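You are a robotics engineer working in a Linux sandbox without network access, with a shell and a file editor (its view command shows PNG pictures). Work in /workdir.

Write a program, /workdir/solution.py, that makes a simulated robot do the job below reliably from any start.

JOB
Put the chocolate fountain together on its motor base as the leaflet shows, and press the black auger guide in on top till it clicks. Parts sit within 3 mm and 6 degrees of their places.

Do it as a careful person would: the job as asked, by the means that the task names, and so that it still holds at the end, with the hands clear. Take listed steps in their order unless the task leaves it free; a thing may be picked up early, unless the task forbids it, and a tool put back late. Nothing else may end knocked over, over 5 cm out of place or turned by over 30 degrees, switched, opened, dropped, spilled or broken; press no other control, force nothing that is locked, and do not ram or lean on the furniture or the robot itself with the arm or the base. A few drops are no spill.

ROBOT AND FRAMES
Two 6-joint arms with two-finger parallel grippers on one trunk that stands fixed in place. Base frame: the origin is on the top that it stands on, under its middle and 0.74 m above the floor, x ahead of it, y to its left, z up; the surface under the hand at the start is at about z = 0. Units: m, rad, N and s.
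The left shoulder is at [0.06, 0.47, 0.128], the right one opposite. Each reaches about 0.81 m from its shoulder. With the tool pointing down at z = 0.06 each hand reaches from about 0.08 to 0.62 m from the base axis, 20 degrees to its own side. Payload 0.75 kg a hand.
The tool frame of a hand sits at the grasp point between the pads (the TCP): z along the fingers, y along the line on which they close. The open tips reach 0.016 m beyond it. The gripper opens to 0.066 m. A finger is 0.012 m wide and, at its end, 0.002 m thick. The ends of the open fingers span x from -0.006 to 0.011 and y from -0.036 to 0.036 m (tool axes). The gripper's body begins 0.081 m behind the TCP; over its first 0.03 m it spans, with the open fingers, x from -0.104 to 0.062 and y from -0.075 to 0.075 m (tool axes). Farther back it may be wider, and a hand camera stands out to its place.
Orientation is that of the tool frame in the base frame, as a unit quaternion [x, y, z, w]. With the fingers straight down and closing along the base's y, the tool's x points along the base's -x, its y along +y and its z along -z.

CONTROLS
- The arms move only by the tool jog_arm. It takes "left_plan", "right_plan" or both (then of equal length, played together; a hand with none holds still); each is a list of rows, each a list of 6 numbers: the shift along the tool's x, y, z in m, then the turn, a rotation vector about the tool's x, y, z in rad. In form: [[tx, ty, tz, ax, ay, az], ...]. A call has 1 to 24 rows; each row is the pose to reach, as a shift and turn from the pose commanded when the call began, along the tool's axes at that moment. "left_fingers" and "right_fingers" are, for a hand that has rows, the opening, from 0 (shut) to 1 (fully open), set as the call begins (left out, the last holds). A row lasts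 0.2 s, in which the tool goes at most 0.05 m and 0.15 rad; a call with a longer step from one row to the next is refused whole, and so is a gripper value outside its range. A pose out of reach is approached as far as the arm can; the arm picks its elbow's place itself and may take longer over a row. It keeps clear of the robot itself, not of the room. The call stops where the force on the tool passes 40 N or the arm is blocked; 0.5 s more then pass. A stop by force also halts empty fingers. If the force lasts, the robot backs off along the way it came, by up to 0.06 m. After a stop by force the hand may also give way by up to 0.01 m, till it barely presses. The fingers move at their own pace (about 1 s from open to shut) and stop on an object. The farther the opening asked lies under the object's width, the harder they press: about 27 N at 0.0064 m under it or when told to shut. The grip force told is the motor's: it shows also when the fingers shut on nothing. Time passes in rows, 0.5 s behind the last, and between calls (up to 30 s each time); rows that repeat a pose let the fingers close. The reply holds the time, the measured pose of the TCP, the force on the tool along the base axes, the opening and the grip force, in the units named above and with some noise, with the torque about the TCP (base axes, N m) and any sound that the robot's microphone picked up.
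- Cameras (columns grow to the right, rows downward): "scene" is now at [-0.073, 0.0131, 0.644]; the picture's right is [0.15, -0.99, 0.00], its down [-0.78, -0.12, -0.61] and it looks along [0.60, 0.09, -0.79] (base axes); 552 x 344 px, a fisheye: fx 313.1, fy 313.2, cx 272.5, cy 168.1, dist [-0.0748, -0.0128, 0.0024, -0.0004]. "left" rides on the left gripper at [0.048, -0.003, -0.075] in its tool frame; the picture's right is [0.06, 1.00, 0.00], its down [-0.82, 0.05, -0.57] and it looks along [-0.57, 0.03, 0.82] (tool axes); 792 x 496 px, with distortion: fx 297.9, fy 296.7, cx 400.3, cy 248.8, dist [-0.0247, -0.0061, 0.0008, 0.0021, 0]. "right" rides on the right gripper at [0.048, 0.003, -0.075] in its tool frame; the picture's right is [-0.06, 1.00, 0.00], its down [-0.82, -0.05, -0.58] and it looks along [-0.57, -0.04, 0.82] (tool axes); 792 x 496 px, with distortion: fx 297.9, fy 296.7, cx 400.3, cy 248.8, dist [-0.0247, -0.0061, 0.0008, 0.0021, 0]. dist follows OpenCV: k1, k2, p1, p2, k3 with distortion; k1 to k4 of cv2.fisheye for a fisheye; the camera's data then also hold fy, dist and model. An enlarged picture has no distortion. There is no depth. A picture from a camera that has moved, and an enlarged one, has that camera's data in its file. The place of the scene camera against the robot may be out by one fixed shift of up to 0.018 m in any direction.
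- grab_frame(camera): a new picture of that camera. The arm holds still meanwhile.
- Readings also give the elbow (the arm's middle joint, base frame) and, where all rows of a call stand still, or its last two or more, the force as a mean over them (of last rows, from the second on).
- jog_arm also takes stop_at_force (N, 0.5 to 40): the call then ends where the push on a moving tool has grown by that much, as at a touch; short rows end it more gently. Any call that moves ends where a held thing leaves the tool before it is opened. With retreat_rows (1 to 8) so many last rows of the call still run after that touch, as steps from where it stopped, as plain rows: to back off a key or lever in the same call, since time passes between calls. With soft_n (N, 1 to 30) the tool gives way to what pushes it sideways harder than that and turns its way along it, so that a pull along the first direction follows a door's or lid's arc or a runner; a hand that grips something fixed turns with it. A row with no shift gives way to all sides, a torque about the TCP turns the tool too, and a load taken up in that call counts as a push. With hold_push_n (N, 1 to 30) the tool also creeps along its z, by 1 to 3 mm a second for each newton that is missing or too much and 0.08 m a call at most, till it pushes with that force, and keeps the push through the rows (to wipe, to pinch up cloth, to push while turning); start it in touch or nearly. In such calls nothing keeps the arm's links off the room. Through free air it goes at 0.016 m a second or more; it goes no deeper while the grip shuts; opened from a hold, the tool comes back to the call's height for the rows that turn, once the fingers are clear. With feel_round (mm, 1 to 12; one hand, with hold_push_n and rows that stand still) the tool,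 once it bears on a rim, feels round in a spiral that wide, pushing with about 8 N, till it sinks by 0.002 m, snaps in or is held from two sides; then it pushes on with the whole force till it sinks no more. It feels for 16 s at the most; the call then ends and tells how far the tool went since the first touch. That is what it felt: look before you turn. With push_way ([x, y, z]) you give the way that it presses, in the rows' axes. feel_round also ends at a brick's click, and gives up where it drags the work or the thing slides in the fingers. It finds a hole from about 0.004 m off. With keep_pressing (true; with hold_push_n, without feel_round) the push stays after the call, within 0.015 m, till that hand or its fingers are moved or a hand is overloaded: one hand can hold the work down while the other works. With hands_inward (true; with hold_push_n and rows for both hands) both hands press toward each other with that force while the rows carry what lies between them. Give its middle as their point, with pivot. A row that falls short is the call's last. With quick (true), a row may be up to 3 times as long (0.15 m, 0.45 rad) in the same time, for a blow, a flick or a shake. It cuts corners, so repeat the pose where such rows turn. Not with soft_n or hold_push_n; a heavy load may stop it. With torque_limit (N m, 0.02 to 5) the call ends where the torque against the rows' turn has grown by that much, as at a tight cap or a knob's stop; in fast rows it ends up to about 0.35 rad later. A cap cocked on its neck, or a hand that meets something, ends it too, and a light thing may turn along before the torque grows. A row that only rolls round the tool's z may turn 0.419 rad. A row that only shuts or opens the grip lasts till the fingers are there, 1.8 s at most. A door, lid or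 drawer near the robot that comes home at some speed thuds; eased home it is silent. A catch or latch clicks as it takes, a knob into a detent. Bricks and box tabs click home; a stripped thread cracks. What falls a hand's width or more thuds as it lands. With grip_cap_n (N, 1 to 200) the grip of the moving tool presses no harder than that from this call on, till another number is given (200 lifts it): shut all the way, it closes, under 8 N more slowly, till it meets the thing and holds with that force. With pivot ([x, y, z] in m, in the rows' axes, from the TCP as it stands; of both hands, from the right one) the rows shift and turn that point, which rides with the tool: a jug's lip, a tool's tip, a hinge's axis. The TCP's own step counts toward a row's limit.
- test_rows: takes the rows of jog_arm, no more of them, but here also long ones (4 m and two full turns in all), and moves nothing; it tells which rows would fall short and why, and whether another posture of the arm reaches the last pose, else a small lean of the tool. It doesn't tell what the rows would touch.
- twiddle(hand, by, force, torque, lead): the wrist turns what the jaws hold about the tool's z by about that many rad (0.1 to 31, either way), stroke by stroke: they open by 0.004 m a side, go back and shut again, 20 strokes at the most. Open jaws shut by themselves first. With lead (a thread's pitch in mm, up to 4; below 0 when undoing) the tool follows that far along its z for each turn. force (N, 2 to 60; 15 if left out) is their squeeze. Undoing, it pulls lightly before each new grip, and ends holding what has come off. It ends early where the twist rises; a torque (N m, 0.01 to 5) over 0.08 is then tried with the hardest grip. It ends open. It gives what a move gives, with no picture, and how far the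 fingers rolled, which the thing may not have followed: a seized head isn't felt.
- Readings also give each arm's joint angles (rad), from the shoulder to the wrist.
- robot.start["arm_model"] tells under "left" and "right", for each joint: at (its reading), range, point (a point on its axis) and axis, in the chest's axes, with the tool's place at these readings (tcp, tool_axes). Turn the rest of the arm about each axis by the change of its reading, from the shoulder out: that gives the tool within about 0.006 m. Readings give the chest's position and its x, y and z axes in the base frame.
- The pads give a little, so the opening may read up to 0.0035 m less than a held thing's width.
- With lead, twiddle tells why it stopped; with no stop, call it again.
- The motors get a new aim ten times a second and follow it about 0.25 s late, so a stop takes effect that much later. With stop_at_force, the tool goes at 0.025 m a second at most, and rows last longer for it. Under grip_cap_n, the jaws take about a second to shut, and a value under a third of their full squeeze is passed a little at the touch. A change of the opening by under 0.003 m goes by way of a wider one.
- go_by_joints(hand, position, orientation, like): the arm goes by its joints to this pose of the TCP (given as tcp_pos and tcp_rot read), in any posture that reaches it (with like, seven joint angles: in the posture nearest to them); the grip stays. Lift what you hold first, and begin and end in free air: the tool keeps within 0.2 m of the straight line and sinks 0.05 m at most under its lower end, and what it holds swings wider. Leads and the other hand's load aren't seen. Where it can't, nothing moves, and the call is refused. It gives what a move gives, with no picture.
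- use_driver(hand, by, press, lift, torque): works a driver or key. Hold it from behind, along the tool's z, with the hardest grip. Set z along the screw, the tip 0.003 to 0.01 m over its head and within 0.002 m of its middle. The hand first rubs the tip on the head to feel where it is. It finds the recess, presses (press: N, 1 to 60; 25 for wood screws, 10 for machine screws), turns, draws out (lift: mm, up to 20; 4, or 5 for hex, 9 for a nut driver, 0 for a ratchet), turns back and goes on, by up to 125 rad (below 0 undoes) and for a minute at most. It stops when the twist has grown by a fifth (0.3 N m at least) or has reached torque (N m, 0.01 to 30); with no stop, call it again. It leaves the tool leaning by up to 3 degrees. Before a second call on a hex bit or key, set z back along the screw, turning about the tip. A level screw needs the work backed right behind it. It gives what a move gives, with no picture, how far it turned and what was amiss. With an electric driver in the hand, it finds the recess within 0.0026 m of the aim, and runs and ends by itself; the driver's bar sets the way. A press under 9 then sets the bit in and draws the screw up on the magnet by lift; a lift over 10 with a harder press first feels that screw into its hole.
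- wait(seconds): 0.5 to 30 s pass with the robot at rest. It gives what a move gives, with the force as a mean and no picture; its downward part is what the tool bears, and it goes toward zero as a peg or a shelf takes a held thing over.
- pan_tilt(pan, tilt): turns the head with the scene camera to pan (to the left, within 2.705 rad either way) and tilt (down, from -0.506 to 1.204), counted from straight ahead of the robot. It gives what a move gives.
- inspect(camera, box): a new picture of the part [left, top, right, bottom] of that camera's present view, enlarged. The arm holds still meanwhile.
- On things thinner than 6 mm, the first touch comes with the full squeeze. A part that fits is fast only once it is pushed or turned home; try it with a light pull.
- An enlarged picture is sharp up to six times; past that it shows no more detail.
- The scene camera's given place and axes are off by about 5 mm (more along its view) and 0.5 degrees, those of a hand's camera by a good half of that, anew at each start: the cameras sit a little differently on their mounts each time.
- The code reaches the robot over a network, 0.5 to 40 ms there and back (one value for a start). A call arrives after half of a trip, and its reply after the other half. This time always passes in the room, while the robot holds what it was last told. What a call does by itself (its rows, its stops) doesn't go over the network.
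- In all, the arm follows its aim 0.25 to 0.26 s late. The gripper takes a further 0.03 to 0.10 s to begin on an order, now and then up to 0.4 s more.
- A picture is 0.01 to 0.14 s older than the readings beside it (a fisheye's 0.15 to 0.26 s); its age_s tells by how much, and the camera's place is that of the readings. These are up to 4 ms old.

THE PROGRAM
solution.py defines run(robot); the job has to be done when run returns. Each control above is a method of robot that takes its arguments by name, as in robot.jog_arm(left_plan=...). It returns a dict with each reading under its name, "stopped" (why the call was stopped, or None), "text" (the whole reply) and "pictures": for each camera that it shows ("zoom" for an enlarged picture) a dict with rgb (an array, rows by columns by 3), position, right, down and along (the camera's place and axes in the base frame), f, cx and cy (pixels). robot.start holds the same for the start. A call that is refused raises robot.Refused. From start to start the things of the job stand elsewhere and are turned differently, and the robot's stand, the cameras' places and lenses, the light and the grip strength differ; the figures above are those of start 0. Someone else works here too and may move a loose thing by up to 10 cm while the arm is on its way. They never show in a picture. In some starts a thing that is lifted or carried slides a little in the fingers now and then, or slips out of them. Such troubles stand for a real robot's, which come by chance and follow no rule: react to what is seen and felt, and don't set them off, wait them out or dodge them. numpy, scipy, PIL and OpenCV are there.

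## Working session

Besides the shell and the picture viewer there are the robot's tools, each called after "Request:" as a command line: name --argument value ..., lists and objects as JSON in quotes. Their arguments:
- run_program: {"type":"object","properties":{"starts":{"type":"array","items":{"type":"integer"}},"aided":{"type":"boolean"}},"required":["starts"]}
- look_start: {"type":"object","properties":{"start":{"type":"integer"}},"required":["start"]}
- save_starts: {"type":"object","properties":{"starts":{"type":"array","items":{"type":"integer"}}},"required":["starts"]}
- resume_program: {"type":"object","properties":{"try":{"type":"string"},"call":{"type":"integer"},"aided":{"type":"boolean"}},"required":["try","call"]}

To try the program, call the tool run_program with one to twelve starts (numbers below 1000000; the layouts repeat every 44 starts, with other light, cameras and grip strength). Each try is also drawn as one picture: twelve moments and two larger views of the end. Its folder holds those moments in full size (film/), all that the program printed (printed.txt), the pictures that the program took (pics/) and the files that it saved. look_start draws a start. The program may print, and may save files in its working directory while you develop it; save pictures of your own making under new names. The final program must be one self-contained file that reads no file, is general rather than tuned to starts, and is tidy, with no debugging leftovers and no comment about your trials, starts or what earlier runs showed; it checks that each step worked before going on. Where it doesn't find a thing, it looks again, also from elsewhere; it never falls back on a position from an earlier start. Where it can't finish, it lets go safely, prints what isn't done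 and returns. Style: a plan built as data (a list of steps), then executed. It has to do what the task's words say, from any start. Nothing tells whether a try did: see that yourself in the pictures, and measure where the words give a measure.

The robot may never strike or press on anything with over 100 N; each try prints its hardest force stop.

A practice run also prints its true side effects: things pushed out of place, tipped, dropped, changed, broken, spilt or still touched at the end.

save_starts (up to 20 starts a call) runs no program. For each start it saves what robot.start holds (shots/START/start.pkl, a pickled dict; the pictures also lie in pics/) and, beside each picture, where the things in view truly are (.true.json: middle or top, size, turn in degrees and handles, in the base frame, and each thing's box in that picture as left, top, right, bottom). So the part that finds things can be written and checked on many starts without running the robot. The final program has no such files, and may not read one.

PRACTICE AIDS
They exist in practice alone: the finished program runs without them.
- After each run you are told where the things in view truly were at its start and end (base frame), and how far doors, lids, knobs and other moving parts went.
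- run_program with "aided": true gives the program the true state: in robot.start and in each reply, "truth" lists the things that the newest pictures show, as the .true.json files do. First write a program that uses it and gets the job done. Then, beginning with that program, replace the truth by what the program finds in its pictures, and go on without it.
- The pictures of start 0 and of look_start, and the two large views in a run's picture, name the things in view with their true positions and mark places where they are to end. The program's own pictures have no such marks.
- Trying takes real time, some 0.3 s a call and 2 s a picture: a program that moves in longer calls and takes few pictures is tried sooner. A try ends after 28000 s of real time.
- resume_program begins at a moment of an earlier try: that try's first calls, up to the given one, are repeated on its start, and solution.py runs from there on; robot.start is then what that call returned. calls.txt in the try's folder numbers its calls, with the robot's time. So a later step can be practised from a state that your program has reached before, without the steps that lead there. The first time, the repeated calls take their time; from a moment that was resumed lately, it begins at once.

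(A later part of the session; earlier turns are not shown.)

```bash
cd /workdir/dev; cat shapes.py link.py arm.py room.py
```

```text
# ---------------------------------------------------------------- the parts


def tier_shape(rim, bore, brim):
    """A dome with a collar on top."""
    collar = bore + 3.1
    dome = [(collar + (rim - collar) * s, z) for s, z in ((1, 0.5), (0.85, 7), (0.62, 14), (0.35, 18.5), (0, 20))]
    return Shape([(rim, 0)] + dome + [(collar, 33), (bore, 33), (bore, 16.7), (rim - 2, 0), (rim, 0)],
                 [(bore, 33), (collar, 33), (bore, 16.7), (collar, 20), (rim, 0.1)],
                 falls=[np.pi], rights=[0.8, 0.95, 1.1], brim=brim)


def column_shape(radii, ledges, bore):
    """A tube that narrows at each of its ledges."""
    heights = [0] + ledges
    section = [(r, z) for r, low, high in zip(radii, heights, ledges) for z in (low, high)]
    return Shape([(bore, 0)] + section + [(bore, ledges[-1]), (bore, 0)], section + [(bore, ledges[-1])],
                 [(r, low + 1, r, high - 1) for r, low, high in zip(radii, heights, ledges)], falls=[1.63],
                 rights=[0.0])


SHAPES = {
    BASE: Shape([(0, 0), (73, 0), (73, 10.5), (60.1, 61.8), (7.6, 62), (7.6, 73), (6.6, 74), (4, 74), (4, 92), (0, 92)],
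                [(73, 0), (72.8, 10.5), (60.1, 61.8), (7.6, 62), (6.6, 74), (3.3, 92)],
                [(72.5, 11.5, 60.3, 61), (7.6, 62, 7.6, 72.5), (4, 74.5, 4, 91)]),
    "basin": Shape([(8.35, 0), (60, 0), (90.4, 15.4), (99, 39), (101, 40), (101, 42), (96.5, 42), (87, 18), (60, 5),
                    (31.3, 4.8), (31.3, 17.6), (29.3, 17.6), (29.3, 4.2), (8.35, 4.2), (8.35, 0)],
                   [(101, 42), (101, 40), (96.5, 42), (90.4, 15.4), (31.3, 17.6), (29.3, 17.6), (31.3, 4.8),
                    (8.35, 4.2), (8.35, 1.8)]),
    "auger": Screw([(0, 0), (7.5, 0), (7.5, 24), (5, 28), (5, 128), (3, 128), (3, 140), (2, 142), (0, 142)],
                   [(7.5, 0), (5, 128), (3, 128), (2, 142)], [(7.5, 0, 7.5, 24), (5, 29, 5, 128), (3, 128, 3, 140)],
                   (14.25, 6, 122, 29, 2.5)),
    STAND: Shape([(0, 0), (35, 0), (35, 11), (34, 12), (0, 12)], [(35, 0), (34.8, 10.7)], [(35, 1, 35, 10)]),
    "column": column_shape([28, 25.4, 22.8, 20.1, 17.1], [57.6, 83.6, 109.6, 133.5, 148], 15),
    "large tier": tier_shape(72, 25.65, (64.5, 6, 0.75)),
    "medium tier": tier_shape(58, 23.1, (52.2, 6, 0.6)),
    "small tier": tier_shape(45, 20.5, (37, 12, 0.62)),
    "crown": Shape([(17.9, 0), (22, 0), (22, 5), (28.5, 11.4), (29, 21), (27.4, 21), (26.6, 13.8), (17.9, 9),
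                    (17.9, 0)],
                   [(29, 21), (27.4, 21), (28.5, 11.4), (26.6, 13.8), (17.9, 9), (17.9, 0), (22, 0), (22, 5)],
                   [(28.5, 12, 29, 21), (22, 0, 22, 5)], falls=[np.pi], rights=[1.15, 1.3]),
    "auger guide": Shape([(0, 0), (14.1, 0), (14.1, 7.6), (17, 7.6), (17, 10.6), (8.7, 12.5), (8.7, 32), (7, 34),
                          (0, 34)],
                         [(14.1, 0), (17, 7.6), (17, 10.6), (8.7, 12.5), (8.35, 32.4)],
                         [(8.7, 14, 8.7, 32), (14.1, 1, 14.1, 7.6)], falls=[1.94, np.pi], rights=[0.3, 0.55]),
}


# ---------------------------------------------------------------- arms

JOINTS = [0, 1, 3, 4, 5, 6]
OPEN_GAP = 0.066
LEAST_KNEE, LEAST_WRIST_BEND = 0.38, 0.22
PADS = np.array([0.003, 0.0, 0.010])
FINGER_BALLS = np.array([(3, 3, 9, 6), (3, 5, -3, 9), (3, 8, -20, 13), (-10, 12, -42, 13), (15, 12, -42, 13),
                         (-15, 14, -63, 15), (20, 14, -63, 15)]) / 1000
BODY_BALLS = np.array([(49, 0, -78, 15), (-85, -12, -122, 32), (-85, 12, -122, 32), (0, 0, -145, 36), (0, 0, -200, 40)]
                      + [(x, y, -100, 23) for x in (-13, 13) for y in (-58, -20, 20, 58)]) / 1000
FINGERS = slice(0, 2 * len(FINGER_BALLS))
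HAND = slice(0, FINGERS.stop + len(BODY_BALLS))
UPPER_ARM = slice(-5, None)


def tool_axes(heading, lean):
    """The tool pointing down, leaning toward the heading, its fingers closing level."""
    return about(2, heading) @ about(1, np.pi - lean)


class Linkage:
    """An arm's kinematics: waist, shoulder, elbow and a roll-pitch-roll wrist. All of it works on arrays."""

    def __init__(self, model, chest):
        points = np.array(model["point"])
        self.shoulder = points[1] + chest
        self.signs = np.ones(6)
        self.signs[[0, 3, 5]] = np.sign(model["axis"][0][2])
        upper = points[3] - points[1]
        self.upper = np.linalg.norm(upper)
        self.fore = np.linalg.norm(points[5] - points[3])
        self.hand = np.linalg.norm(model["tcp"] - points[5])
        waist = self.signs[0] * model["at"][0]
        self.bend = np.arctan2(upper[:2] @ (np.cos(waist), np.sin(waist)), upper[2]) - model["at"][1]
        self.limits = np.array(model["range"])[JOINTS].T + [[0.12], [-0.12]]
        self.limits[0, [2, 4]] = self.bend + LEAST_KNEE, LEAST_WRIST_BEND

    def links(self, q):
        """The upper arm's corner, the elbow, the wrist and the tool's pose."""
        q = np.moveaxis(q, -1, 0)
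        waist = about(2, q[0])
        corner = self.shoulder + waist @ about(1, q[1]) @ UP * self.upper * np.cos(self.bend)
        elbow = self.shoulder + waist @ about(1, q[1] + self.bend) @ UP * self.upper
        forearm = waist @ about(1, q[1] + q[2])
        wrist = elbow + forearm @ UP * self.fore
        R = forearm @ about(2, q[3]) @ about(1, q[4]) @ about(2, q[5])
        return corner, elbow, wrist, pose(wrist + R @ UP * self.hand, R)

    def tool(self, q):
        return self.links(q)[3]

    def solve(self, T):
        """Joint angles for tool poses; NaN where out of reach."""
        x, y, z = np.moveaxis(T[..., :3, 3] - T[..., :3, 2] * self.hand - self.shoulder, -1, 0)
        cosine = (x * x + y * y + z * z - self.upper ** 2 - self.fore ** 2) / (2 * self.upper * self.fore)
        knee = np.arccos(np.where(abs(cosine) < 1, cosine, np.nan))
        rise = np.arctan2(np.hypot(x, y), z) - np.arctan2(self.fore * np.sin(knee), self.upper + self.fore * cosine)
        waist = np.arctan2(y, x)
        W = about(1, -rise - knee) @ about(2, -waist) @ T[..., :3, :3]
        roll = np.arctan2(W[..., 1, 2], W[..., 0, 2])
        W = about(2, -roll) @ W
        return np.stack([waist, rise - self.bend, knee + self.bend, roll, np.arctan2(W[..., 0, 2], W[..., 2, 2]),
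                         np.arctan2(W[..., 1, 0], W[..., 1, 1])], -1)

    def jacobian(self, q, point=(0, 0, 0)):
        """How a point of the tool shifts and turns with each joint."""
        T, moved = self.tool(q), self.tool(q + 1e-5 * np.eye(6))
        shifts = (moved - T)[:, :3] @ np.r_[point, 1]
        return np.c_[shifts, rotation_vector(moved[:, :3, :3] @ T[:3, :3].T)].T * 1e5

    def balls(self, q, gap=OPEN_GAP):
        """Balls (x, y, z, radius) that cover the fingers, the hand's body, the forearm and the upper arm."""
        corner, elbow, wrist, T = self.links(q)
        finger = FINGER_BALLS + (0, gap / 2, 0, 0)
        hand = np.vstack([finger, finger * (1, -1, 1, 1), BODY_BALLS])
        centres = [hand[:, :3] @ np.swapaxes(T[..., :3, :3], -1, -2) + T[..., None, :3, 3]]
        for low, high in ((wrist, elbow), (self.shoulder + 0 * corner, corner)):
            centres.append(low[..., None, :] + np.linspace(0.2, 1, 5)[:, None] * (high - low)[..., None, :])
        centres = np.concatenate(centres, -2)
        radii = np.broadcast_to(np.r_[hand[:, 3], [0.035] * 10][:, None], centres.shape[:-1] + (1,))
        return np.concatenate([centres, radii], -1)

    def bearing(self, point):
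        return np.arctan2(point[1] - self.shoulder[1], point[0] - self.shoulder[0])


class Trouble(Exception):
    """Something went wrong that a new try may mend."""


def divided(corners, counts):
    """A joint path with each of its legs cut into so many pieces."""
    legs = [np.linspace(a, b, count, endpoint=False) for a, b, count in zip(corners, corners[1:], counts)]
    return np.vstack(legs + [corners[-1]])


class Arm:
    """One arm: its readings, what the cameras have shown of their errors, and its moves."""

    STIFFNESS = np.array([80, 230, 240, 27, 74, 27])
    ERROR_SIZE = np.array([0.02, 0.015, 0.015, 0.05, 0.03, 0.05, 0.008, 0.008])
    ERROR_DRIFT = np.array([0.002, 0.005, 0.005, 0.015, 0.01, 0.01, 0.001, 0.001])

    def __init__(self, robot, side):
        self.robot, self.side = robot, side
        model, chest = robot.start["arm_model"][side], np.array(robot.start["chest position"])
        self.nominal, self.linkage = Linkage(model, chest), Linkage(model, chest)
        self.offsets = np.zeros(6)
        self.doubt = np.diag(self.ERROR_SIZE ** 2)
        self.slack = np.array([0.003, 0.007, 0.006, 0.004, 0.002, 0.003])
        self.lag = np.zeros(6)
        self.clicked, self.least_gap = False, np.inf
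        self.read(robot.start)
        self.aim = self.corrected_at = self.q
        self.mount = inverse(self.nominal.tool(self.q)) @ camera_pose(robot.start["pictures"][side])
        self.mount_error = np.eye(4)

    def read(self, reply):
        """Take the joint angles from a reply, refined by the finer reading of the tool's pose."""
        def reading(name):
            return np.array(reply[f"{self.side}_{name}"])

        q = reading("joint angles")[JOINTS] * self.nominal.signs
        T = self.nominal.tool(q)
        R = Rotation.from_quat(reading("tcp_rot")).as_matrix()
        miss = difference(T, pose(reading("tcp_pos"), R))
        weights = np.repeat([20.0, 1.0], 3)
        J = self.nominal.jacobian(q) * weights[:, None]
        self.q = q + np.linalg.solve(J.T @ J + np.eye(6), J.T @ (miss * weights))
        self.gap, self.force = float(reading("finger_gap")), reading("ft_force")
        self.clicked |= bool(re.search(r"heard.*(snap|click)", reply["text"]))
        if "left the tool" in (reply.get("stopped") or ""):
            self.least_gap = np.inf

    @property
    def holds(self):
        """Whether the fingers still have what they shut on."""
        return self.gap > self.least_gap

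    @property
    def joints(self):
        return self.q + self.offsets

    @property
    def lead(self):
        """How far the motors' aim has to lie above the arm to bear its weight."""
        return np.clip(self.aim - self.q - self.lag, -0.05, 0.05)

    @property
    def tool(self):
        return self.linkage.tool(self.joints)

    def balls(self):
        return self.linkage.balls(self.joints, self.gap)

    def true_camera(self, given):
        """The best knowledge of the hand camera's pose, from the pose that its picture gives."""
        return self.tool @ inverse(self.mount_error) @ inverse(self.nominal.tool(self.q)) @ given

    def correct(self, local, true, noise):
        """Learn the arm's errors from the true origin and axis of a frame given in the tool's frame."""
        travel = min(1.0, 0.1 + np.linalg.norm(self.q - self.corrected_at))
        self.doubt = self.doubt + np.diag((travel * self.ERROR_DRIFT) ** 2)
        self.corrected_at = self.q
        J = np.c_[self.linkage.jacobian(self.joints, local[:3, 3])[:5], np.eye(5, 2)]
        gain = self.doubt @ J.T @ np.linalg.inv(J @ self.doubt @ J.T + np.diag(np.square(noise)))
        change = gain @ way_to(self.tool @ local, true)[:5]
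        self.doubt = self.doubt - gain @ J @ self.doubt
        self.offsets = self.offsets + change[:6]
        self.linkage.shoulder = self.linkage.shoulder + np.r_[change[6:], 0]

    def jog(self, rows, fingers=None, **options):
        options[f"{self.side}_plan"] = np.asarray(rows, float).tolist()
        if fingers is not None:
            options[f"{self.side}_fingers"], self.least_gap = fingers, np.inf
        reply = self.robot.jog_arm(**options)
        self.read(reply)
        return reply

    def set_gap(self, gap):
        self.jog(np.zeros((2, 6)), min(gap / OPEN_GAP, 1.0))

    def shut(self, thin):
        """Shut the fingers on a part. The opening doesn't tell whether they have a thin one."""
        self.set_gap(0.0)
        self.least_gap = -np.inf if thin else max(self.gap - 0.008, 0.0015)

    def aim_at(self, q):
        """Give the motors a known aim close to where they are."""
        T, like = self.nominal.tool(q), np.zeros(7)
        like[JOINTS] = q * self.nominal.signs
        self.aim, self.lag = q, np.zeros(6)
        try:
            self.read(self.robot.go_by_joints(hand=self.side, position=T[:3, 3].tolist(), like=like.tolist(),
                                              orientation=Rotation.from_matrix(T[:3, :3]).as_quat().tolist()))
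        except self.robot.Refused:
            self.jog(np.zeros((1, 6)))

    def strides(self, path):
        """The length of each leg of a joint path, in rows at travelling speed."""
        T = self.linkage.tool(path)
        turns = rotation_vector(T[1:, :3, :3] @ np.swapaxes(T[:-1, :3, :3], 1, 2))
        return np.max([np.linalg.norm(np.diff(T[:, :3, 3], axis=0), axis=1) / 0.035,
                       np.linalg.norm(turns, axis=1) / 0.095, abs(np.diff(path, axis=0)).max(1) / 0.15], axis=0)

    def paced(self, path, speed):
        """The joint path from here, cut into rows that go at this share of the travelling speed."""
        dense = divided([self.joints, *path], [30] * len(path))
        rows = np.r_[0, np.cumsum(self.strides(dense))] / speed
        marks = np.linspace(0, rows[-1], int(rows[-1]) + 2)[1:]
        return np.array([np.interp(marks, rows, joint) for joint in dense.T]).T

    def go(self, path, speed=1.0):
        """Go along a joint path, taking up the slack of each joint that turns back."""
        aims, last, lead = [self.aim], self.joints, self.lead
        for q in self.paced(path, speed):
            moving = abs(q - last) > 2e-4
            self.lag, last = np.where(moving, np.sign(q - last) * self.slack, self.lag), np.where(moving, q, last)
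            aims.append(q - self.offsets + lead + self.lag)
        self.play(aims + [aims[-1]] * (1 + min(2, len(aims) // 3)), lead)

    def play(self, aims, lead):
        """Give the motors one aim after the other. Where the arm is stopped, it stays there with this lead."""
        aims = divided(aims, (self.strides(np.array(aims)) / 1.3).astype(int) + 1)
        poses = self.nominal.tool(aims)
        for first in range(0, len(poses) - 1, 24):
            rows = inverse(poses[first]) @ poses[first + 1:first + 25]
            stopped = self.jog(np.c_[rows[:, :3, 3], rotation_vector(rows[:, :3, :3])])["stopped"]
            self.aim = aims[first + len(rows)]
            if stopped or abs(self.aim - self.q).max() > 0.3:
                self.aim_at(self.q + lead)
                raise Trouble(f"the {self.side} arm didn't get there: {stopped or 'it fell short'}")

    def path_through(self, local, goals):
        """A joint path that takes a frame on the tool straight through the origins and axes of the goals."""
        q, path = self.joints, []
        weights = np.array([1, 1, 1, 0.15, 0.15, 0.03])
        for goal in goals:
            start = self.linkage.tool(q) @ local
            way = way_to(start, goal)
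            count = int(np.linalg.norm(way * weights) / 0.01) + 1
            for aim in [nudged(start, way * k / count) for k in range(1, count + 1)]:
                for _ in range(3):
                    J = self.linkage.jacobian(q, local[:3, 3]) * weights[:, None]
                    miss = way_to(self.linkage.tool(q) @ local, aim) * weights
                    q = q + np.linalg.solve(J.T @ J + 0.008 ** 2 * np.eye(6), J.T @ miss)
                path.append(q)
        return path

    def gauge(self):
        """Measure each joint's slack under the present load, by a small swing up and back."""
        swing = np.array([0.012, 0.016, 0.016, 0.016, -0.016, 0.016])
        self.aim_at(self.aim)
        for _ in range(2):
            self.go([self.joints - swing], 0.15)
            before = self.q
            self.go([self.joints + swing], 0.15)
            short = 1 - (self.q - before) / swing
            self.slack = np.clip(self.slack + short * abs(swing) / 2, 0.001, 0.03)
            self.lag = np.sign(swing) * self.slack
            if short.max() < 0.75:
                break

    def land(self, local, goal):
        """Back off a little and come down on the goal. The joints then trail their aims alike each time."""
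        above, target = (self.path_through(local, [raised(goal, height)])[-1] for height in (0.007, 0.0))
        run = target - above
        way = np.where(abs(run) > 0.002, np.sign(run), np.where(self.lag < 0, -1, 1))
        start = target - way * np.maximum(abs(run), 0.005)
        self.go([start, target], 0.12)

    def bring(self, local, goal, tolerance=0.002, speed=0.35):
        """Take a frame on the tool straight to the goal through free air."""
        if np.linalg.norm(way_to(self.tool @ local, goal)[:3]) > 0.005:
            self.go(self.path_through(local, [goal]), speed)
        for attempt in range(4):
            miss = np.linalg.norm(way_to(self.tool @ local, goal)[:3] * (1, 1, 0.5))
            if miss < tolerance:
                return
            if attempt > 1 and miss > 0.006:
                raise Trouble(f"something is in the {self.side} hand's way")
            self.land(local, goal)

    def shed(self):
        """Let go of a pinched rim. It then rests on the lower finger, which draws back and dips till it slides off."""
        lead = self.lead
        self.jog(np.outer([1, 2, 3, 4, 4], (0, 0, -0.009, 0, 0, 0)), 1.0)
        self.aim_at(self.q + lead)
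        back = unit(self.tool[:3, 2] * (-1, -1, 0))
        dipped = nudged(self.tool, np.r_[0.035 * back - 0.032 * UP, 1.3 * np.cross(back, UP)])
        self.go(self.path_through(np.eye(4), [dipped, pose(0.03 * back) @ dipped]), 0.3)

    def press(self, force, seconds, **options):
        """Creep straight down till the tool pushes with this force, then ease off."""
        lower = self.path_through(np.eye(4), [raised(self.tool, -0.005)])[-1] - self.joints + self.aim
        way = unit((inverse(self.nominal.tool(self.aim)) @ self.nominal.tool(lower))[:3, 3])
        lead = self.lead
        self.jog(np.zeros((round(seconds / 0.2), 6)), hold_push_n=force, push_way=way.tolist(), **options)
        self.aim_at(self.q + lead)

    def press_to_click(self, forces):
        """Bear straight down on what the tool rests on, harder and harder till it clicks, then ease off."""
        rest, lead, start = self.aim - self.lag, self.lead, self.tool @ pose(PADS)
        give = -self.linkage.jacobian(self.joints, PADS)[2] / self.STIFFNESS
        for force in forces:
            aside = np.linalg.norm(way_to(start, self.tool @ pose(PADS))[:2])
            if self.clicked or aside > 0.004:
                break
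            aim = rest + give * force + np.clip(give * force, -self.slack, self.slack)
            self.play(divided([self.aim, aim, aim], (2, 2)), lead)
        self.aim_at(self.q + lead)


# ---------------------------------------------------------------- keeping clear

LEANS = np.arange(-8, 9) * 0.14
ROLLS = np.arange(-2, 3) * 0.2
HEADINGS = np.arange(-12, 12) * np.pi / 12
CLUTTER_HEIGHT = 0.065
SIDE_LIMIT = 0.575


class Room:
    """What an arm has to keep clear of: upright cylinders, the other arm, and whatever surrounds the work area."""

    def __init__(self, cylinders, fence, other_arm):
        self.cylinders = np.array(cylinders, float)
        self.fence = fence
        self.other_arm = other_arm

    def beyond(self, points):
        """How far the points lie outside the work area, and how far of that is away from the robot."""
        outside = points[..., :2] @ self.fence[:, :2].T + self.fence[:, 2]
        return outside.max(-1), outside[..., self.fence[:, 0] > 0.7].max(-1, initial=-1)

    def gaps(self, points, width=0.0, skip=None):
        """The distance from points, or level discs of this radius, to the nearest thing."""
        x, y, z = np.moveaxis(points[..., None, :3], -1, 0)
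        cx, cy, radius, top = self.cylinders.T
        gaps = np.hypot(np.maximum(np.hypot(x - cx, y - cy) - radius - width, 0), np.maximum(z - top, 0))
        if skip is not None:
            gaps = np.where(skip, 1.0, gaps)
        outside, ahead = self.beyond(points)
        clutter = np.clip(CLUTTER_HEIGHT + 1.5 * (ahead + width - 0.02), CLUTTER_HEIGHT, 0.27)
        around = np.hypot(np.maximum(0.04 - outside - width, 0), np.maximum(points[..., 2] - clutter, 0))
        return np.min([gaps.min(-1), around, SIDE_LIMIT - abs(points[..., 1]) - width], axis=0)

    def clearances(self, linkage, q, gap=OPEN_GAP):
        """The room around each of the arm's balls. The fingers may touch what stands in line with the pads."""
        balls = linkage.balls(q, gap)
        pads = linkage.tool(q)[..., :2, :] @ np.r_[PADS, 1]
        skip = np.zeros(balls.shape[:-1] + (len(self.cylinders),), bool)
        skip[..., FINGERS, :] = np.linalg.norm(pads[..., None, None, :] - self.cylinders[:, :2], axis=-1) < 0.012
        skip[..., UPPER_ARM, :] = np.linalg.norm(self.cylinders[:, :2] - linkage.shoulder[:2], axis=1) < 0.03
        room = np.minimum(self.gaps(balls, skip=skip), balls[..., 2] + 0.005)
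        room[..., HAND] = np.minimum(room[..., HAND], ball_gaps(balls[..., HAND, :], balls[..., UPPER_ARM, :]) - 0.01)
        return np.minimum(room, ball_gaps(balls, self.other_arm) - 0.01) - balls[..., 3]

    def postures(self, linkage, tools, way, gap, sights=()):
        """The cost of coming down onto each of the tool poses by way of these shifts, and the joints at their start.

        sights: pairs of points and an eye from which the arm shouldn't hide them."""
        shifts = divided([*way, np.zeros(3)], [2] * len(way))
        q, (low, high) = linkage.solve(pose(shifts) @ tools[..., None, :, :]), linkage.limits
        usable = ((q > low) & (q < high)).all((-2, -1)) & (abs(np.diff(q, axis=-2)).max((-2, -1)) < 0.7)
        cost, good = np.full(usable.shape, np.inf), q[usable]
        if len(good):
            room = self.clearances(linkage, good, gap).min((1, 2))
            _, _, elbow, _, wrist, _ = good.min(1).T
            cost[usable] = (0.4 * good[:, -1, 3] ** 2 + 0.2 * good[:, -1, 5] ** 2
                            + shortfall(wrist, 0.5) + shortfall(elbow - linkage.bend, 0.75)
                            + np.where(room > 0.004, 1.5 * shortfall(room, 0.025), np.inf))
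            for points, eye in sights:
                cost[usable] += 2 * Balls(linkage.balls(good[:, -1], gap / 2)).hides(points, eye).mean(1) ** 2
        return cost, q[..., 0, :]

    def route(self, linkage, start, goal, gap=OPEN_GAP, load=None):
        """The shortest clear joint path among some simple ones. load: the held part's frame and shape."""
        def room(q):
            around = self.clearances(linkage, q, gap)
            if load is None:
                return around
            T, shape = linkage.tool(q) @ load[0], load[1]
            axis = T[:, None, :3, 3] + T[:, None, :3, 2] * np.linspace(0, shape.height, 3)[:, None]
            below = axis - UP * shape.radius * np.hypot(T[:, 0, 2], T[:, 1, 2])[:, None, None]
            others = ball_gaps(axis, self.other_arm), ball_gaps(axis, linkage.balls(q)[:, UPPER_ARM])
            return np.c_[around, self.gaps(below, shape.radius), below[..., 2], np.minimum(*others) - shape.radius,
                         0.1 * (T[:, 2, 2] - 0.5)]

        def lifted(q, shoulder, elbow):
            pitch = q[4] + (q[1] + q[2] - shoulder - elbow) * np.cos(q[3])
            return np.clip([q[0], shoulder, elbow, q[3], pitch, q[5]], *linkage.limits)

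        def length(path):
            return (abs(np.diff(path, axis=0)) * (1, 1, 1, 0.5, 0.5, 0.5)).max(1).sum()

        def clear(path):
            legs = (np.linspace(a, b, int(length([a, b]) / 0.04) + 2) for a, b in zip(path, path[1:]))
            return all((room(leg) >= needed).all() for leg in legs)

        needed = np.minimum(room(np.array([start, goal])).min(0) - 0.003, 0.025)
        paths = [[start, goal]]
        for shoulder, elbow in itertools.product(np.arange(-0.8, 0.81, 0.16), np.arange(0.8, 2.41, 0.2)):
            first, middle, last = (lifted(q, shoulder, elbow) for q in (start, (start + goal) / 2, goal))
            paths += [[start, *stops, goal] for stops in ([first], [middle], [last], [first, last])]
        path = next(filter(clear, sorted(paths, key=length)), None)
        if path is None:
            chance = np.random.default_rng(0)
            stops = start + chance.random((1500, 1)) * (goal - start) + chance.normal(0, 0.4, (1500, 6))
            stops = np.clip(stops, *linkage.limits)
            stops = stops[(room(stops) >= needed).all(1)][:150]
            firsts, lasts = ([q for q in stops if clear([end, q])] for end in (start, goal))
            paths = [[start, first, last, goal] for first in firsts for last in lasts]
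            path = next(filter(clear, sorted(paths, key=length)[:200]), None)
        return path and path[1:]


def ball_gaps(points, balls):
    """The distance from each point to the surface of the nearest ball."""
    apart = np.linalg.norm(points[..., :, None, :3] - balls[..., None, :, :3], axis=-1)
    return (apart - balls[..., None, :, 3]).min(-1)


def shortfall(value, wanted):
    return np.maximum(0, 1 - value / wanted) ** 2
```

```bash
cd /workdir/dev; cat plan.py; cat hook.py
```

```text
# ---------------------------------------------------------------- choosing moves

# grip: the part's frame in the tool's frame. way: the shifts above the part by way of which it is reached and lifted.
# start, end: the joint angles above the part and above the place where it goes.
Move = namedtuple("Move", "cost step arm grip way start end place")


def opening(step):
    """How far the fingers open to pass the part down to where they hold it."""
    if step.pinch:
        return 0.03
    return min(2 * max(r for r, z in SHAPES[step.part].hull if z > step.grip - 0.006) + 0.026, OPEN_GAP)


def lean_of(grip):
    """How far the tool leans against the axis of the part that it holds."""
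    return np.arctan2(-grip[0, 2], -grip[2, 2])


def grasps(step, T, linkage):
    """Tool poses for gripping the part at T. Those in one row differ only by a turn about the part's axis."""
    pads = np.maximum(along(T, step.grip), (-np.inf, -np.inf, 0.011))
    if step.pinch:
        radius, height, slant = SHAPES[step.part].brim
        walls = T[:3, :3] @ about(2, HEADINGS)
        pads = T[:3, 3] + walls @ (radius, 0, height)
        R = walls @ about(1, -slant) @ about(2, np.array([[-np.pi / 2], [np.pi / 2]]))
    elif lying(T):
        headings = np.arctan2(T[1, 2], T[0, 2]) + np.array([0, np.pi])
        R = turn(ROLLS[:, None] * T[:3, 2]) @ tool_axes(headings, LEANS[:, None]).reshape(-1, 1, 3, 3)
    else:
        tilt = turn(turn_between(UP, T[:3, 2] * np.sign(T[2, 2])))
        R = tilt @ tool_axes(linkage.bearing(pads) + HEADINGS, LEANS[:, None])
        pads = pads + UP * 0.0035 * step.stepped
    return pose(pads - R @ PADS, R)


class Planner:
    """Chooses the arm, the grip and the postures for moving a part."""

    def __init__(self, cell):
        self.cell = cell

    def goal(self, step, height=0.0):
        """The part's pose so far above its seat."""
        return raised(self.cell.poses[step.host], step.seat + height)

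    def clear_height(self, name, T, least=0.06):
        """How far above T a part has to be to clear all that stands near."""
        top = self.cell.top_near(np.array(SHAPES[name].cover(T)) + (0, 0, 0.035, 0), [name])
        return max(top - SHAPES[name].span(T)[0] + 0.03, least)

    def way_down(self, point, radius, low, lift):
        """The shifts, from the highest on, that lead down to a thing, round the basin's rim if it lies below that."""
        away = (point - self.cell.poses[BASE][:3, 3]) * (1, 1, 0)
        overlap = SHAPES["basin"].radius + radius + 0.018 - np.linalg.norm(away)
        if "basin" not in self.cell.tower or overlap < 0 or point[2] > 0.05:
            return [UP * lift]
        return [unit(away) * overlap + UP * lift, unit(away) * overlap + UP * (low + 0.015), UP * low]

    def hover(self, step, T):
        """How far above their hold the fingers clear the part at T."""
        return SHAPES[step.part].span(T)[1] - along(T, step.grip)[2] + 0.014

    def takes(self, step, T):
        """The ways in which either arm can grip the part at T, as moves without an end."""
        shape, hover, found = SHAPES[step.part], self.hover(step, T), []
        step = step._replace(pinch=bool(shape.brim) and T[2, 2] < 0)
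        lift = max(self.clear_height(step.part, T), hover + 0.036, (step.grip + 0.02) * lying(T))
        inmost = min(shape.cover(T), key=lambda cover: np.linalg.norm(cover[:2] - self.cell.poses[BASE][:2, 3]))
        way = self.way_down(np.r_[inmost[:2], shape.span(T)[0]], shape.radius, max(hover, 0.035), lift)
        for arm in self.cell.arms.values():
            tools = grasps(step, T, arm.linkage)
            costs, joints = self.cell.room(arm, [step.part]).postures(arm.linkage, tools, way, opening(step))
            for row, best in enumerate(costs.argmin(1)):
                grip = inverse(tools[row, best]) @ T
                lean = lean_of(grip)
                awkward = (lean - step.lean) ** 2 + 2 * min(lean, 0) ** 2 if standing(T) else lean ** 2 / 3
                if np.isfinite(costs[row, best]) and (abs(lean) < step.most_lean or not standing(T)):
                    found.append(Move(costs[row, best] + awkward, step, arm, grip, way, joints[row, best], None, None))
        return found

    def ending(self, take, places):
        """The take as a move to the best of these poses, all on one spot. A list of that move, or an empty one."""
        cell, step, arm, shape = self.cell, take.step, take.arm, SHAPES[take.step.part]
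        joint = apply(places[0], np.vstack([circle(8) * shape.radius + UP * z for z in (0, step.grip / 2)]))
        sights = [(joint, cell.camera(name)[:3, 3]) for name in ("scene", cell.other(arm).side)]
        way = [UP * self.clear_height(step.part, places[0])]
        tools = places @ inverse(take.grip)
        costs, joints = cell.room(arm, [step.part]).postures(arm.linkage, tools, way, opening(step), sights)
        move = take._replace(cost=take.cost + costs.min(), end=joints[costs.argmin()], place=places[costs.argmin()])
        return [move] if np.isfinite(move.cost) else []

    def endings(self, takes, place):
        """The moves that bring the part to a place, with any spin about its axis."""
        places = place @ pose(np.zeros((len(HEADINGS), 3)), about(2, HEADINGS))
        return [move for take in takes for move in self.ending(take, places)]

    def seatings(self, step, T):
        """The moves that take the part from T to its seat. Only a part that can't be stood up goes there lying."""
        if not standing(T) and SHAPES[step.part].rights:
            return []
        return self.endings([take for take in self.takes(step, T) if abs(lean_of(take.grip)) < 1.6], self.goal(step))

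    def rightings(self, step, T, spot):
        """The moves that take a fallen part from T to a spot on the table, where it ends up more nearly standing."""
        shape, found = SHAPES[step.part], []
        tilts = [tilt for tilt in (*shape.rights, *shape.falls) if tilt < tilt_of(T) - 0.4]
        for take, tilt in itertools.product(self.takes(step, T) if tilts else [], tilts):
            turns = about(2, HEADINGS) @ about(1, tilt) @ about(2, -np.arctan2(take.grip[2, 1], take.grip[2, 0]))
            found += self.ending(take._replace(cost=take.cost + 2 * tilt), spot @ shape.resting(turns))
        return found

    def is_clear(self, move):
        """Whether there are clear routes to the move's start and on to its end."""
        arm, name = move.arm, move.step.part
        room, load = self.cell.room(arm, [name]), (move.grip, SHAPES[name])
        return bool(self.cell.room(arm).route(arm.linkage, arm.joints, move.start)
                    and room.route(arm.linkage, move.start, move.end, opening(move.step), load))

    def best_clear(self, moves):
        return next(filter(self.is_clear, sorted(moves, key=lambda move: move.cost)[:6]), None)

    def direct(self, step):
        """The best move that takes the part to its seat, or None."""
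        return self.best_clear(self.seatings(step, self.cell.poses[step.part]))

    def free_places(self, step, radius=0.0):
        """Places on the table with room for the part, and for this radius, the roomiest first."""
        spots = grid(0.2, 0.4, 0, 0.04) + (0.25, 0, 0)
        tower = (*self.cell.poses[BASE][:2, 3], SHAPES["basin"].radius + 0.03, 0.1)
        room = self.cell.room(self.cell.arms["left"], [step.part], [tower]).gaps(spots)
        needed = max(SHAPES[step.part].radius, radius) + 0.015
        return [pose(spots[k]) for k in np.argsort(-room)[:12] if room[k] > needed]

    def shifting(self, step, T):
        """A move that leaves the part as it is, but at a place from which it can be taken better; or None."""
        shape, takes = SHAPES[step.part], []
        for grip in shape.height * np.array([0.5, 0.7, 0.3, 0.85, 0.15]) if lying(T) else [step.grip]:
            takes += [take._replace(cost=take.cost + 20 * abs(grip - shape.height / 2))
                      for take in self.takes(step._replace(grip=grip), T)]
        rest = min(shape.falls, key=lambda tilt: abs(tilt - tilt_of(T))) if shape.falls and not standing(T) else 0.0
        flat = turn(unit(np.cross(UP, T[:3, 2])) * (rest - tilt_of(T))) @ T[:3, :3]
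        turns = about(2, HEADINGS[::2] if lying(T) else HEADINGS) @ flat
        for spot in self.free_places(step, shape.height / 2 * lying(T)) if takes else []:
            places = spot @ shape.resting(turns)
            works = [bool(self.seatings(step, place) or self.rightings(step, place, spot))
                     for place in (places if lying(T) else places[:1])]
            if any(works):
                usable = places[works] if lying(T) else places
                move = self.best_clear([move for take in takes for move in self.ending(take, usable)])
                if move:
                    return move
        return None

    def detour(self, step):
        """A move on the table that stands the part up, or else shifts it; or None."""
        T = self.cell.poses[step.part]
        rightings = [move for spot in self.free_places(step)[:6] for move in self.rightings(step, T, spot)]
        return self.best_clear(rightings) or self.shifting(step, T)


# ================================================================ DEBUG (not in the final program)
import pickle, os, sys, time, traceback, io
TRUE = {'motor base': 'fountain motor base', 'basin': 'fountain basin', 'column': 'fountain column'}
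DBG = dict(truth={}, n=0, calls=0, job=None, step=None, t0=time.time())
def fm(v, k=1e3, d=1): return "[" + " ".join(f"{x*k:.{d}f}" for x in np.ravel(v)) + "]"
if isinstance(RESUME, dict): RESUME = '/workdir/runs/' + RESUME[int(re.search(r'start(\d+)', os.getcwd())[1])] + '.pkl'
_log = open("dbg.txt", "w")
_print = print
def say(*a): _print(f"c{DBG['calls']}", *a, file=_log, flush=True)
def _overlay(view, shape, T, others):
    im = cv2.cvtColor(np.uint8(view.rgb), cv2.COLOR_RGB2BGR)
    for u in view.project(outline(view, shape, T, others, 7)[0]): cv2.circle(im, tuple(int(x) for x in np.round(u * 16)), 14, (0, 0, 255), -1, cv2.LINE_AA, 4)
    return im
def _seat(fit, shape):
    job, step = DBG['job'], DBG['step']
    txt = " SEAT " + fm(-way_to(fit.pose, job.planner.goal(step))[:5], d=1)
    a, b = (DBG['truth'].get(TRUE.get(k, k)) for k in (step.part, step.host))
    if a and b:
        mid = apply(fit.pose, UP * shape.height / 2) - apply(job.cell.poses[step.host], UP * SHAPES[step.host].height / 2)
        txt += " ERR " + fm(mid - (np.array(a['centre']) - b['centre'])) + f" tilt {a['tilt']}"
    return txt + " A " + ' '.join(DBG.pop('anch', []))
_blend = blend
def blend(views, shape, T, prior, sigma, others):
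    fit = _blend(views, shape, T, prior, sigma, others)
    say(f"#{DBG['n']} {sys._getframe(1).f_code.co_name} {DBG['step'].part} score {fit.score:.2f} n{fit.count} moved {fm(way_to(prior, fit.pose)[:5])} sd {fm(np.sqrt(np.diag(fit.spread))[:3])}" + _seat(fit, shape))
    return fit
_seek = seek
def seek(views, shape, starts, half, sigma, others=()):
    t = time.process_time(); fit = _seek(views, shape, starts, half, sigma, others); DBG['n'] += 1
    name = next((k for k, s in SHAPES.items() if s is shape), type(shape).__name__); who = sys._getframe(1).f_code.co_name
    txt = f"#{DBG['n']} {who} {name} score {fit.score:.2f} n{fit.count} moved {fm(way_to(starts[len(starts) // 2 * (len(starts) == 41)], fit.pose)[:5])}"
    job, step = DBG['job'], DBG['step']
    if who == 'see_on_tower': txt += _seat(fit, shape)
    if who == 'confirm': txt += ' at ' + fm(along(fit.pose, shape.height / 2), d=0) + ' tilt %.0f' % np.degrees(np.arccos(np.clip(fit.pose[2, 2], -1, 1)))
    if who not in ('anchor', 'sight'): say(txt)
    os.makedirs("dbg", exist_ok=True)
    for k, v in enumerate(views): cv2.imwrite(f"dbg/{DBG['n']:03d}_{k}.jpg", _overlay(v, shape, fit.pose, others))
    if KEEP:
        pickle.dump(dict(name=name, who=who, pics=[(cv2.imencode('.png', np.uint8(v.rgb))[1], v.f, v.cx, v.cy, v.camera) for v in views], starts=starts, half=half, sigma=sigma, pose=fit.pose, score=fit.score,
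                         truth=DBG['truth'], poses=job and job.cell.poses, tower=job and job.cell.tower, raw=[getattr(v, 'raw', v.camera) for v in views], others=[(next((k for k, s in SHAPES.items() if s is o), None) or o.balls, T) for o, T in others]), open(f"dbg/{DBG['n']:03d}.pkl", "wb"))
    return fit
_cands = Cell.candidates
def candidates(self, view, name, starts, step=0.003):
    t = time.process_time(); fits = _cands(self, view, name, starts, step); DBG['n'] += 1; h = SHAPES[name].height / 2
    say(f"#{DBG['n']} candidates {name} {len(starts)} {time.process_time() - t:.0f}s", ' '.join(f"{f.score:.2f}{fm(along(f.pose, h)[:2], d=0)}{np.degrees(np.arccos(np.clip(f.pose[2, 2], -1, 1))):.0f}" for f in fits[:4]), 'true', (DBG['truth'].get(TRUE.get(name, name)) or {}).get('centre'))
    os.makedirs("dbg", exist_ok=True)
    if fits and len(starts) > 3:
        cv2.imwrite(f"dbg/{DBG['n']:03d}_0.jpg", _overlay(view, SHAPES[name], fits[0].pose, []))
        pickle.dump(dict(name=name, who='candidates', pics=[(cv2.imencode('.png', np.uint8(view.rgb))[1], view.f, view.cx, view.cy, view.camera)], truth=DBG['truth'], poses=self.poses, tower=self.tower, others=[(next((k for k, s in SHAPES.items() if s is o), None) or o.balls, T) for o, T in self.bodies([name])]), open(f"dbg/{DBG['n']:03d}.pkl", "wb"))
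    return fits
Cell.candidates = candidates
class Counted:
    def __init__(s, robot): s.robot = robot; s.start = robot.start; s.Refused = robot.Refused
    def __getattr__(s, name):
        def call(**k):
            try: r = getattr(s.robot, name)(**k)
            except s.Refused as e: DBG['calls'] += 1; say("STOPPED refused", name, str(e)[:150]); raise
            DBG['calls'] += 1; DBG['last'] = r
            for t in r.get('truth') or []:
                old = DBG['truth'].get(t['name']); DBG['truth'][t['name']] = t; job = DBG['job']
                mine = job and job.move and TRUE.get(job.move.step.part, job.move.step.part) == t['name']
                if old and not mine and (np.linalg.norm(np.subtract(old['centre'], t['centre'])) > 0.004 or abs(old['tilt'] - t['tilt']) > 3): say("MOVED", t['name'], old['centre'], t['centre'], 'tilt', t['tilt'])
            if r.get('stopped'): say("STOPPED", name, r['stopped'].replace('; the commanded pose is now the measured one', ''))
            for line in r['text'].split('\n'):
                if any(w in line.lower() for w in ('sound', 'click', 'thud', 'heard', 'felt')): say("TEXT", line[:300])
            return r
        return call
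def _wrap(cls, name, after):
    old = getattr(cls, name)
    def new(self, *a, **k):
        c = DBG['calls']; r = old(self, *a, **k); after(self, r, DBG['calls'] - c, *a, **k); return r
    setattr(cls, name, new)
_wrap(Arm, 'go', lambda s, r, n, path, *a, **k: sys._getframe(2).f_code.co_name not in ('gauge',) and say(" ", s.side, sys._getframe(2).f_code.co_name, "miss", fm(way_to(s.tool, s.linkage.tool(path[-1]))[:5]), "F", fm(s.force, 1), "gap", fm(s.gap)))
_wrap(Arm, 'gauge', lambda s, r, n: say('  gauge', n, fm(s.slack), 'q', fm(s.q, 1, 2), 'lead', fm(s.lead)))
_aim_at = Arm.aim_at
def aim_at(self, q):
    b, F, t = self.tool, self.force, DBG.get('last', {}).get('time', 0); _aim_at(self, q); say('  aim_at', sys._getframe(1).f_code.co_name, 'moved', fm(way_to(b, self.tool)[:3]), 'F', fm(F, 1), fm(self.force, 1), 'dt %.1f' % (DBG['last']['time'] - t))
Arm.aim_at = aim_at
_wrap(Arm, 'press', lambda s, r, n, *a, **k: say("  press", a, k or '', "F", fm(s.force, 1), "gap", fm(s.gap), "z %.1f" % (s.tool[2, 3] * 1e3)))
_wrap(Arm, 'play', lambda s, r, n, *a: sys._getframe(2).f_code.co_name == 'press_to_click' and say('  bear F', fm(s.force, 1), 'pads', fm(apply(s.tool, PADS)), 'gap', fm(s.gap)))
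_wrap(Arm, 'set_gap', lambda s, r, n, o: say("  fingers", s.side, "%.3f" % o, "gap", fm(s.gap)))
_approach = Job.approach
def approach(self, r):
    say("move", r.step.part, f"{r.cost:.2f}", r.arm.side, fm(r.start, 1, 2), fm(r.end, 1, 2), fm(r.way, d=0), 'lean %.0f' % np.degrees(np.arctan2(-r.grip[0, 2], -r.grip[2, 2]))); _approach(self, r)
Job.approach = approach
_wrap(Job, 'note_grip', lambda s, r, n, T: sys._getframe(2).f_code.co_name == 'check_grip' and say('  pads at', fm(apply(inverse(s.move.grip), PADS)), 'up %.3f' % T[2, 2]))
_anchor = Cell.anchor
def anchor(self, view, host, half=0.0):
    b = view.raw = view.camera; r = _anchor(self, view, host, half); T = DBG['job'].planner.goal(DBG['step'])
    DBG.setdefault('anch', []).append(fm(way_to(T, view.camera @ inverse(b) @ T)[:3]) if r else 'no'); return r
Cell.anchor = anchor
_settle = Cell.settle
def settle(self):
    b = {h: a.tool for h, a in self.arms.items()}; _settle(self)
    d = {h: way_to(b[h], a.tool)[:3] for h, a in self.arms.items()}
    if max(abs(x).max() for x in d.values()) > 0.0008: say("  creep", *[fm(x) for x in d.values()])
Cell.settle = settle
def _dump(job, tag):
    st = dict(arms={h: {k: v for k, v in a.__dict__.items() if k not in ('robot', 'nominal', 'linkage')} | dict(shoulder=a.linkage.shoulder) for h, a in job.cell.arms.items()},
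              cell={k: v for k, v in job.cell.__dict__.items() if k not in ('robot', 'arms', 'first_edges')}, origin=job.origin,
              move=job.move and dict(job.move._asdict(), arm=job.move.arm.side, step=job.move.step._asdict()),
              start=job.robot.start, dbg=dict(n=DBG['n'], calls=DBG['calls'], truth=DBG['truth']), done=tag, attempt=DBG['attempt'])
    os.path.exists('edges.npy') or np.save('edges.npy', np.float16(job.cell.first_edges))
    pickle.dump(st, open(f"state_{DBG['calls']}.pkl", "wb")); say("=====", tag, f"state_{DBG['calls']} real {time.time()-DBG['t0']:.0f}s cpu {time.process_time():.0f}s", {h: fm(a.offsets, d=0) for h, a in job.cell.arms.items()})
_put_on = Job.put_on
def put_on(self, step, attempt):
    if step.part in self.cell.tower: return
    if attempt < DBG.get('skip', 0): raise Trouble('(resumed)')
    DBG['skip'] = 0; DBG['step'], DBG['attempt'] = step, attempt; _dump(self, 'again' if attempt else step.part)
    if STOP == step.part or attempt > MOST: raise SystemExit
    return _put_on(self, step, attempt)
Job.put_on = put_on
def print(*a):
    if 'resumed' not in a[0]: _print(*a); say("TROUBLE", *a)
_init, _prepare = Job.__init__, Job.prepare
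def init(self, robot):
    robot = Counted(robot); st = None
    if RESUME: st = pickle.load(open(RESUME, 'rb')); now = robot.start; robot.start = st['start']
    _init(self, robot); DBG['job'] = self
    if st:
        self.cell.__dict__.update(st['cell']); DBG.update(st['dbg']); self.origin = st['origin']; DBG['skip'] = st['attempt']; self.cell.first_edges = np.float32(np.load(os.path.dirname(RESUME) + '/edges.npy')); m = st['move']
        self.move = m and Move(**dict(m, arm=self.cell.arms[m['arm']], step=Step(**m['step'])))
        for h, a in self.cell.arms.items(): a.linkage.shoulder = st['arms'][h].pop('shoulder'); a.__dict__.update(st['arms'][h]); a.__dict__.pop('held_width', None)
Job.__init__ = init
Job.prepare = lambda self, attempt: None if RESUME else _prepare(self, attempt)
_run = run
def run(robot):
    try: _run(robot)
    except SystemExit: pass
    except Exception: say('Traceback', ' / '.join(l.strip() for l in traceback.format_exc().split('\n') if l.startswith('  File') or not l.startswith(' ')).replace('File "solution.py", ', '')); print('EXC')
    say("END", f"real {time.time()-DBG['t0']:.0f}s")
```

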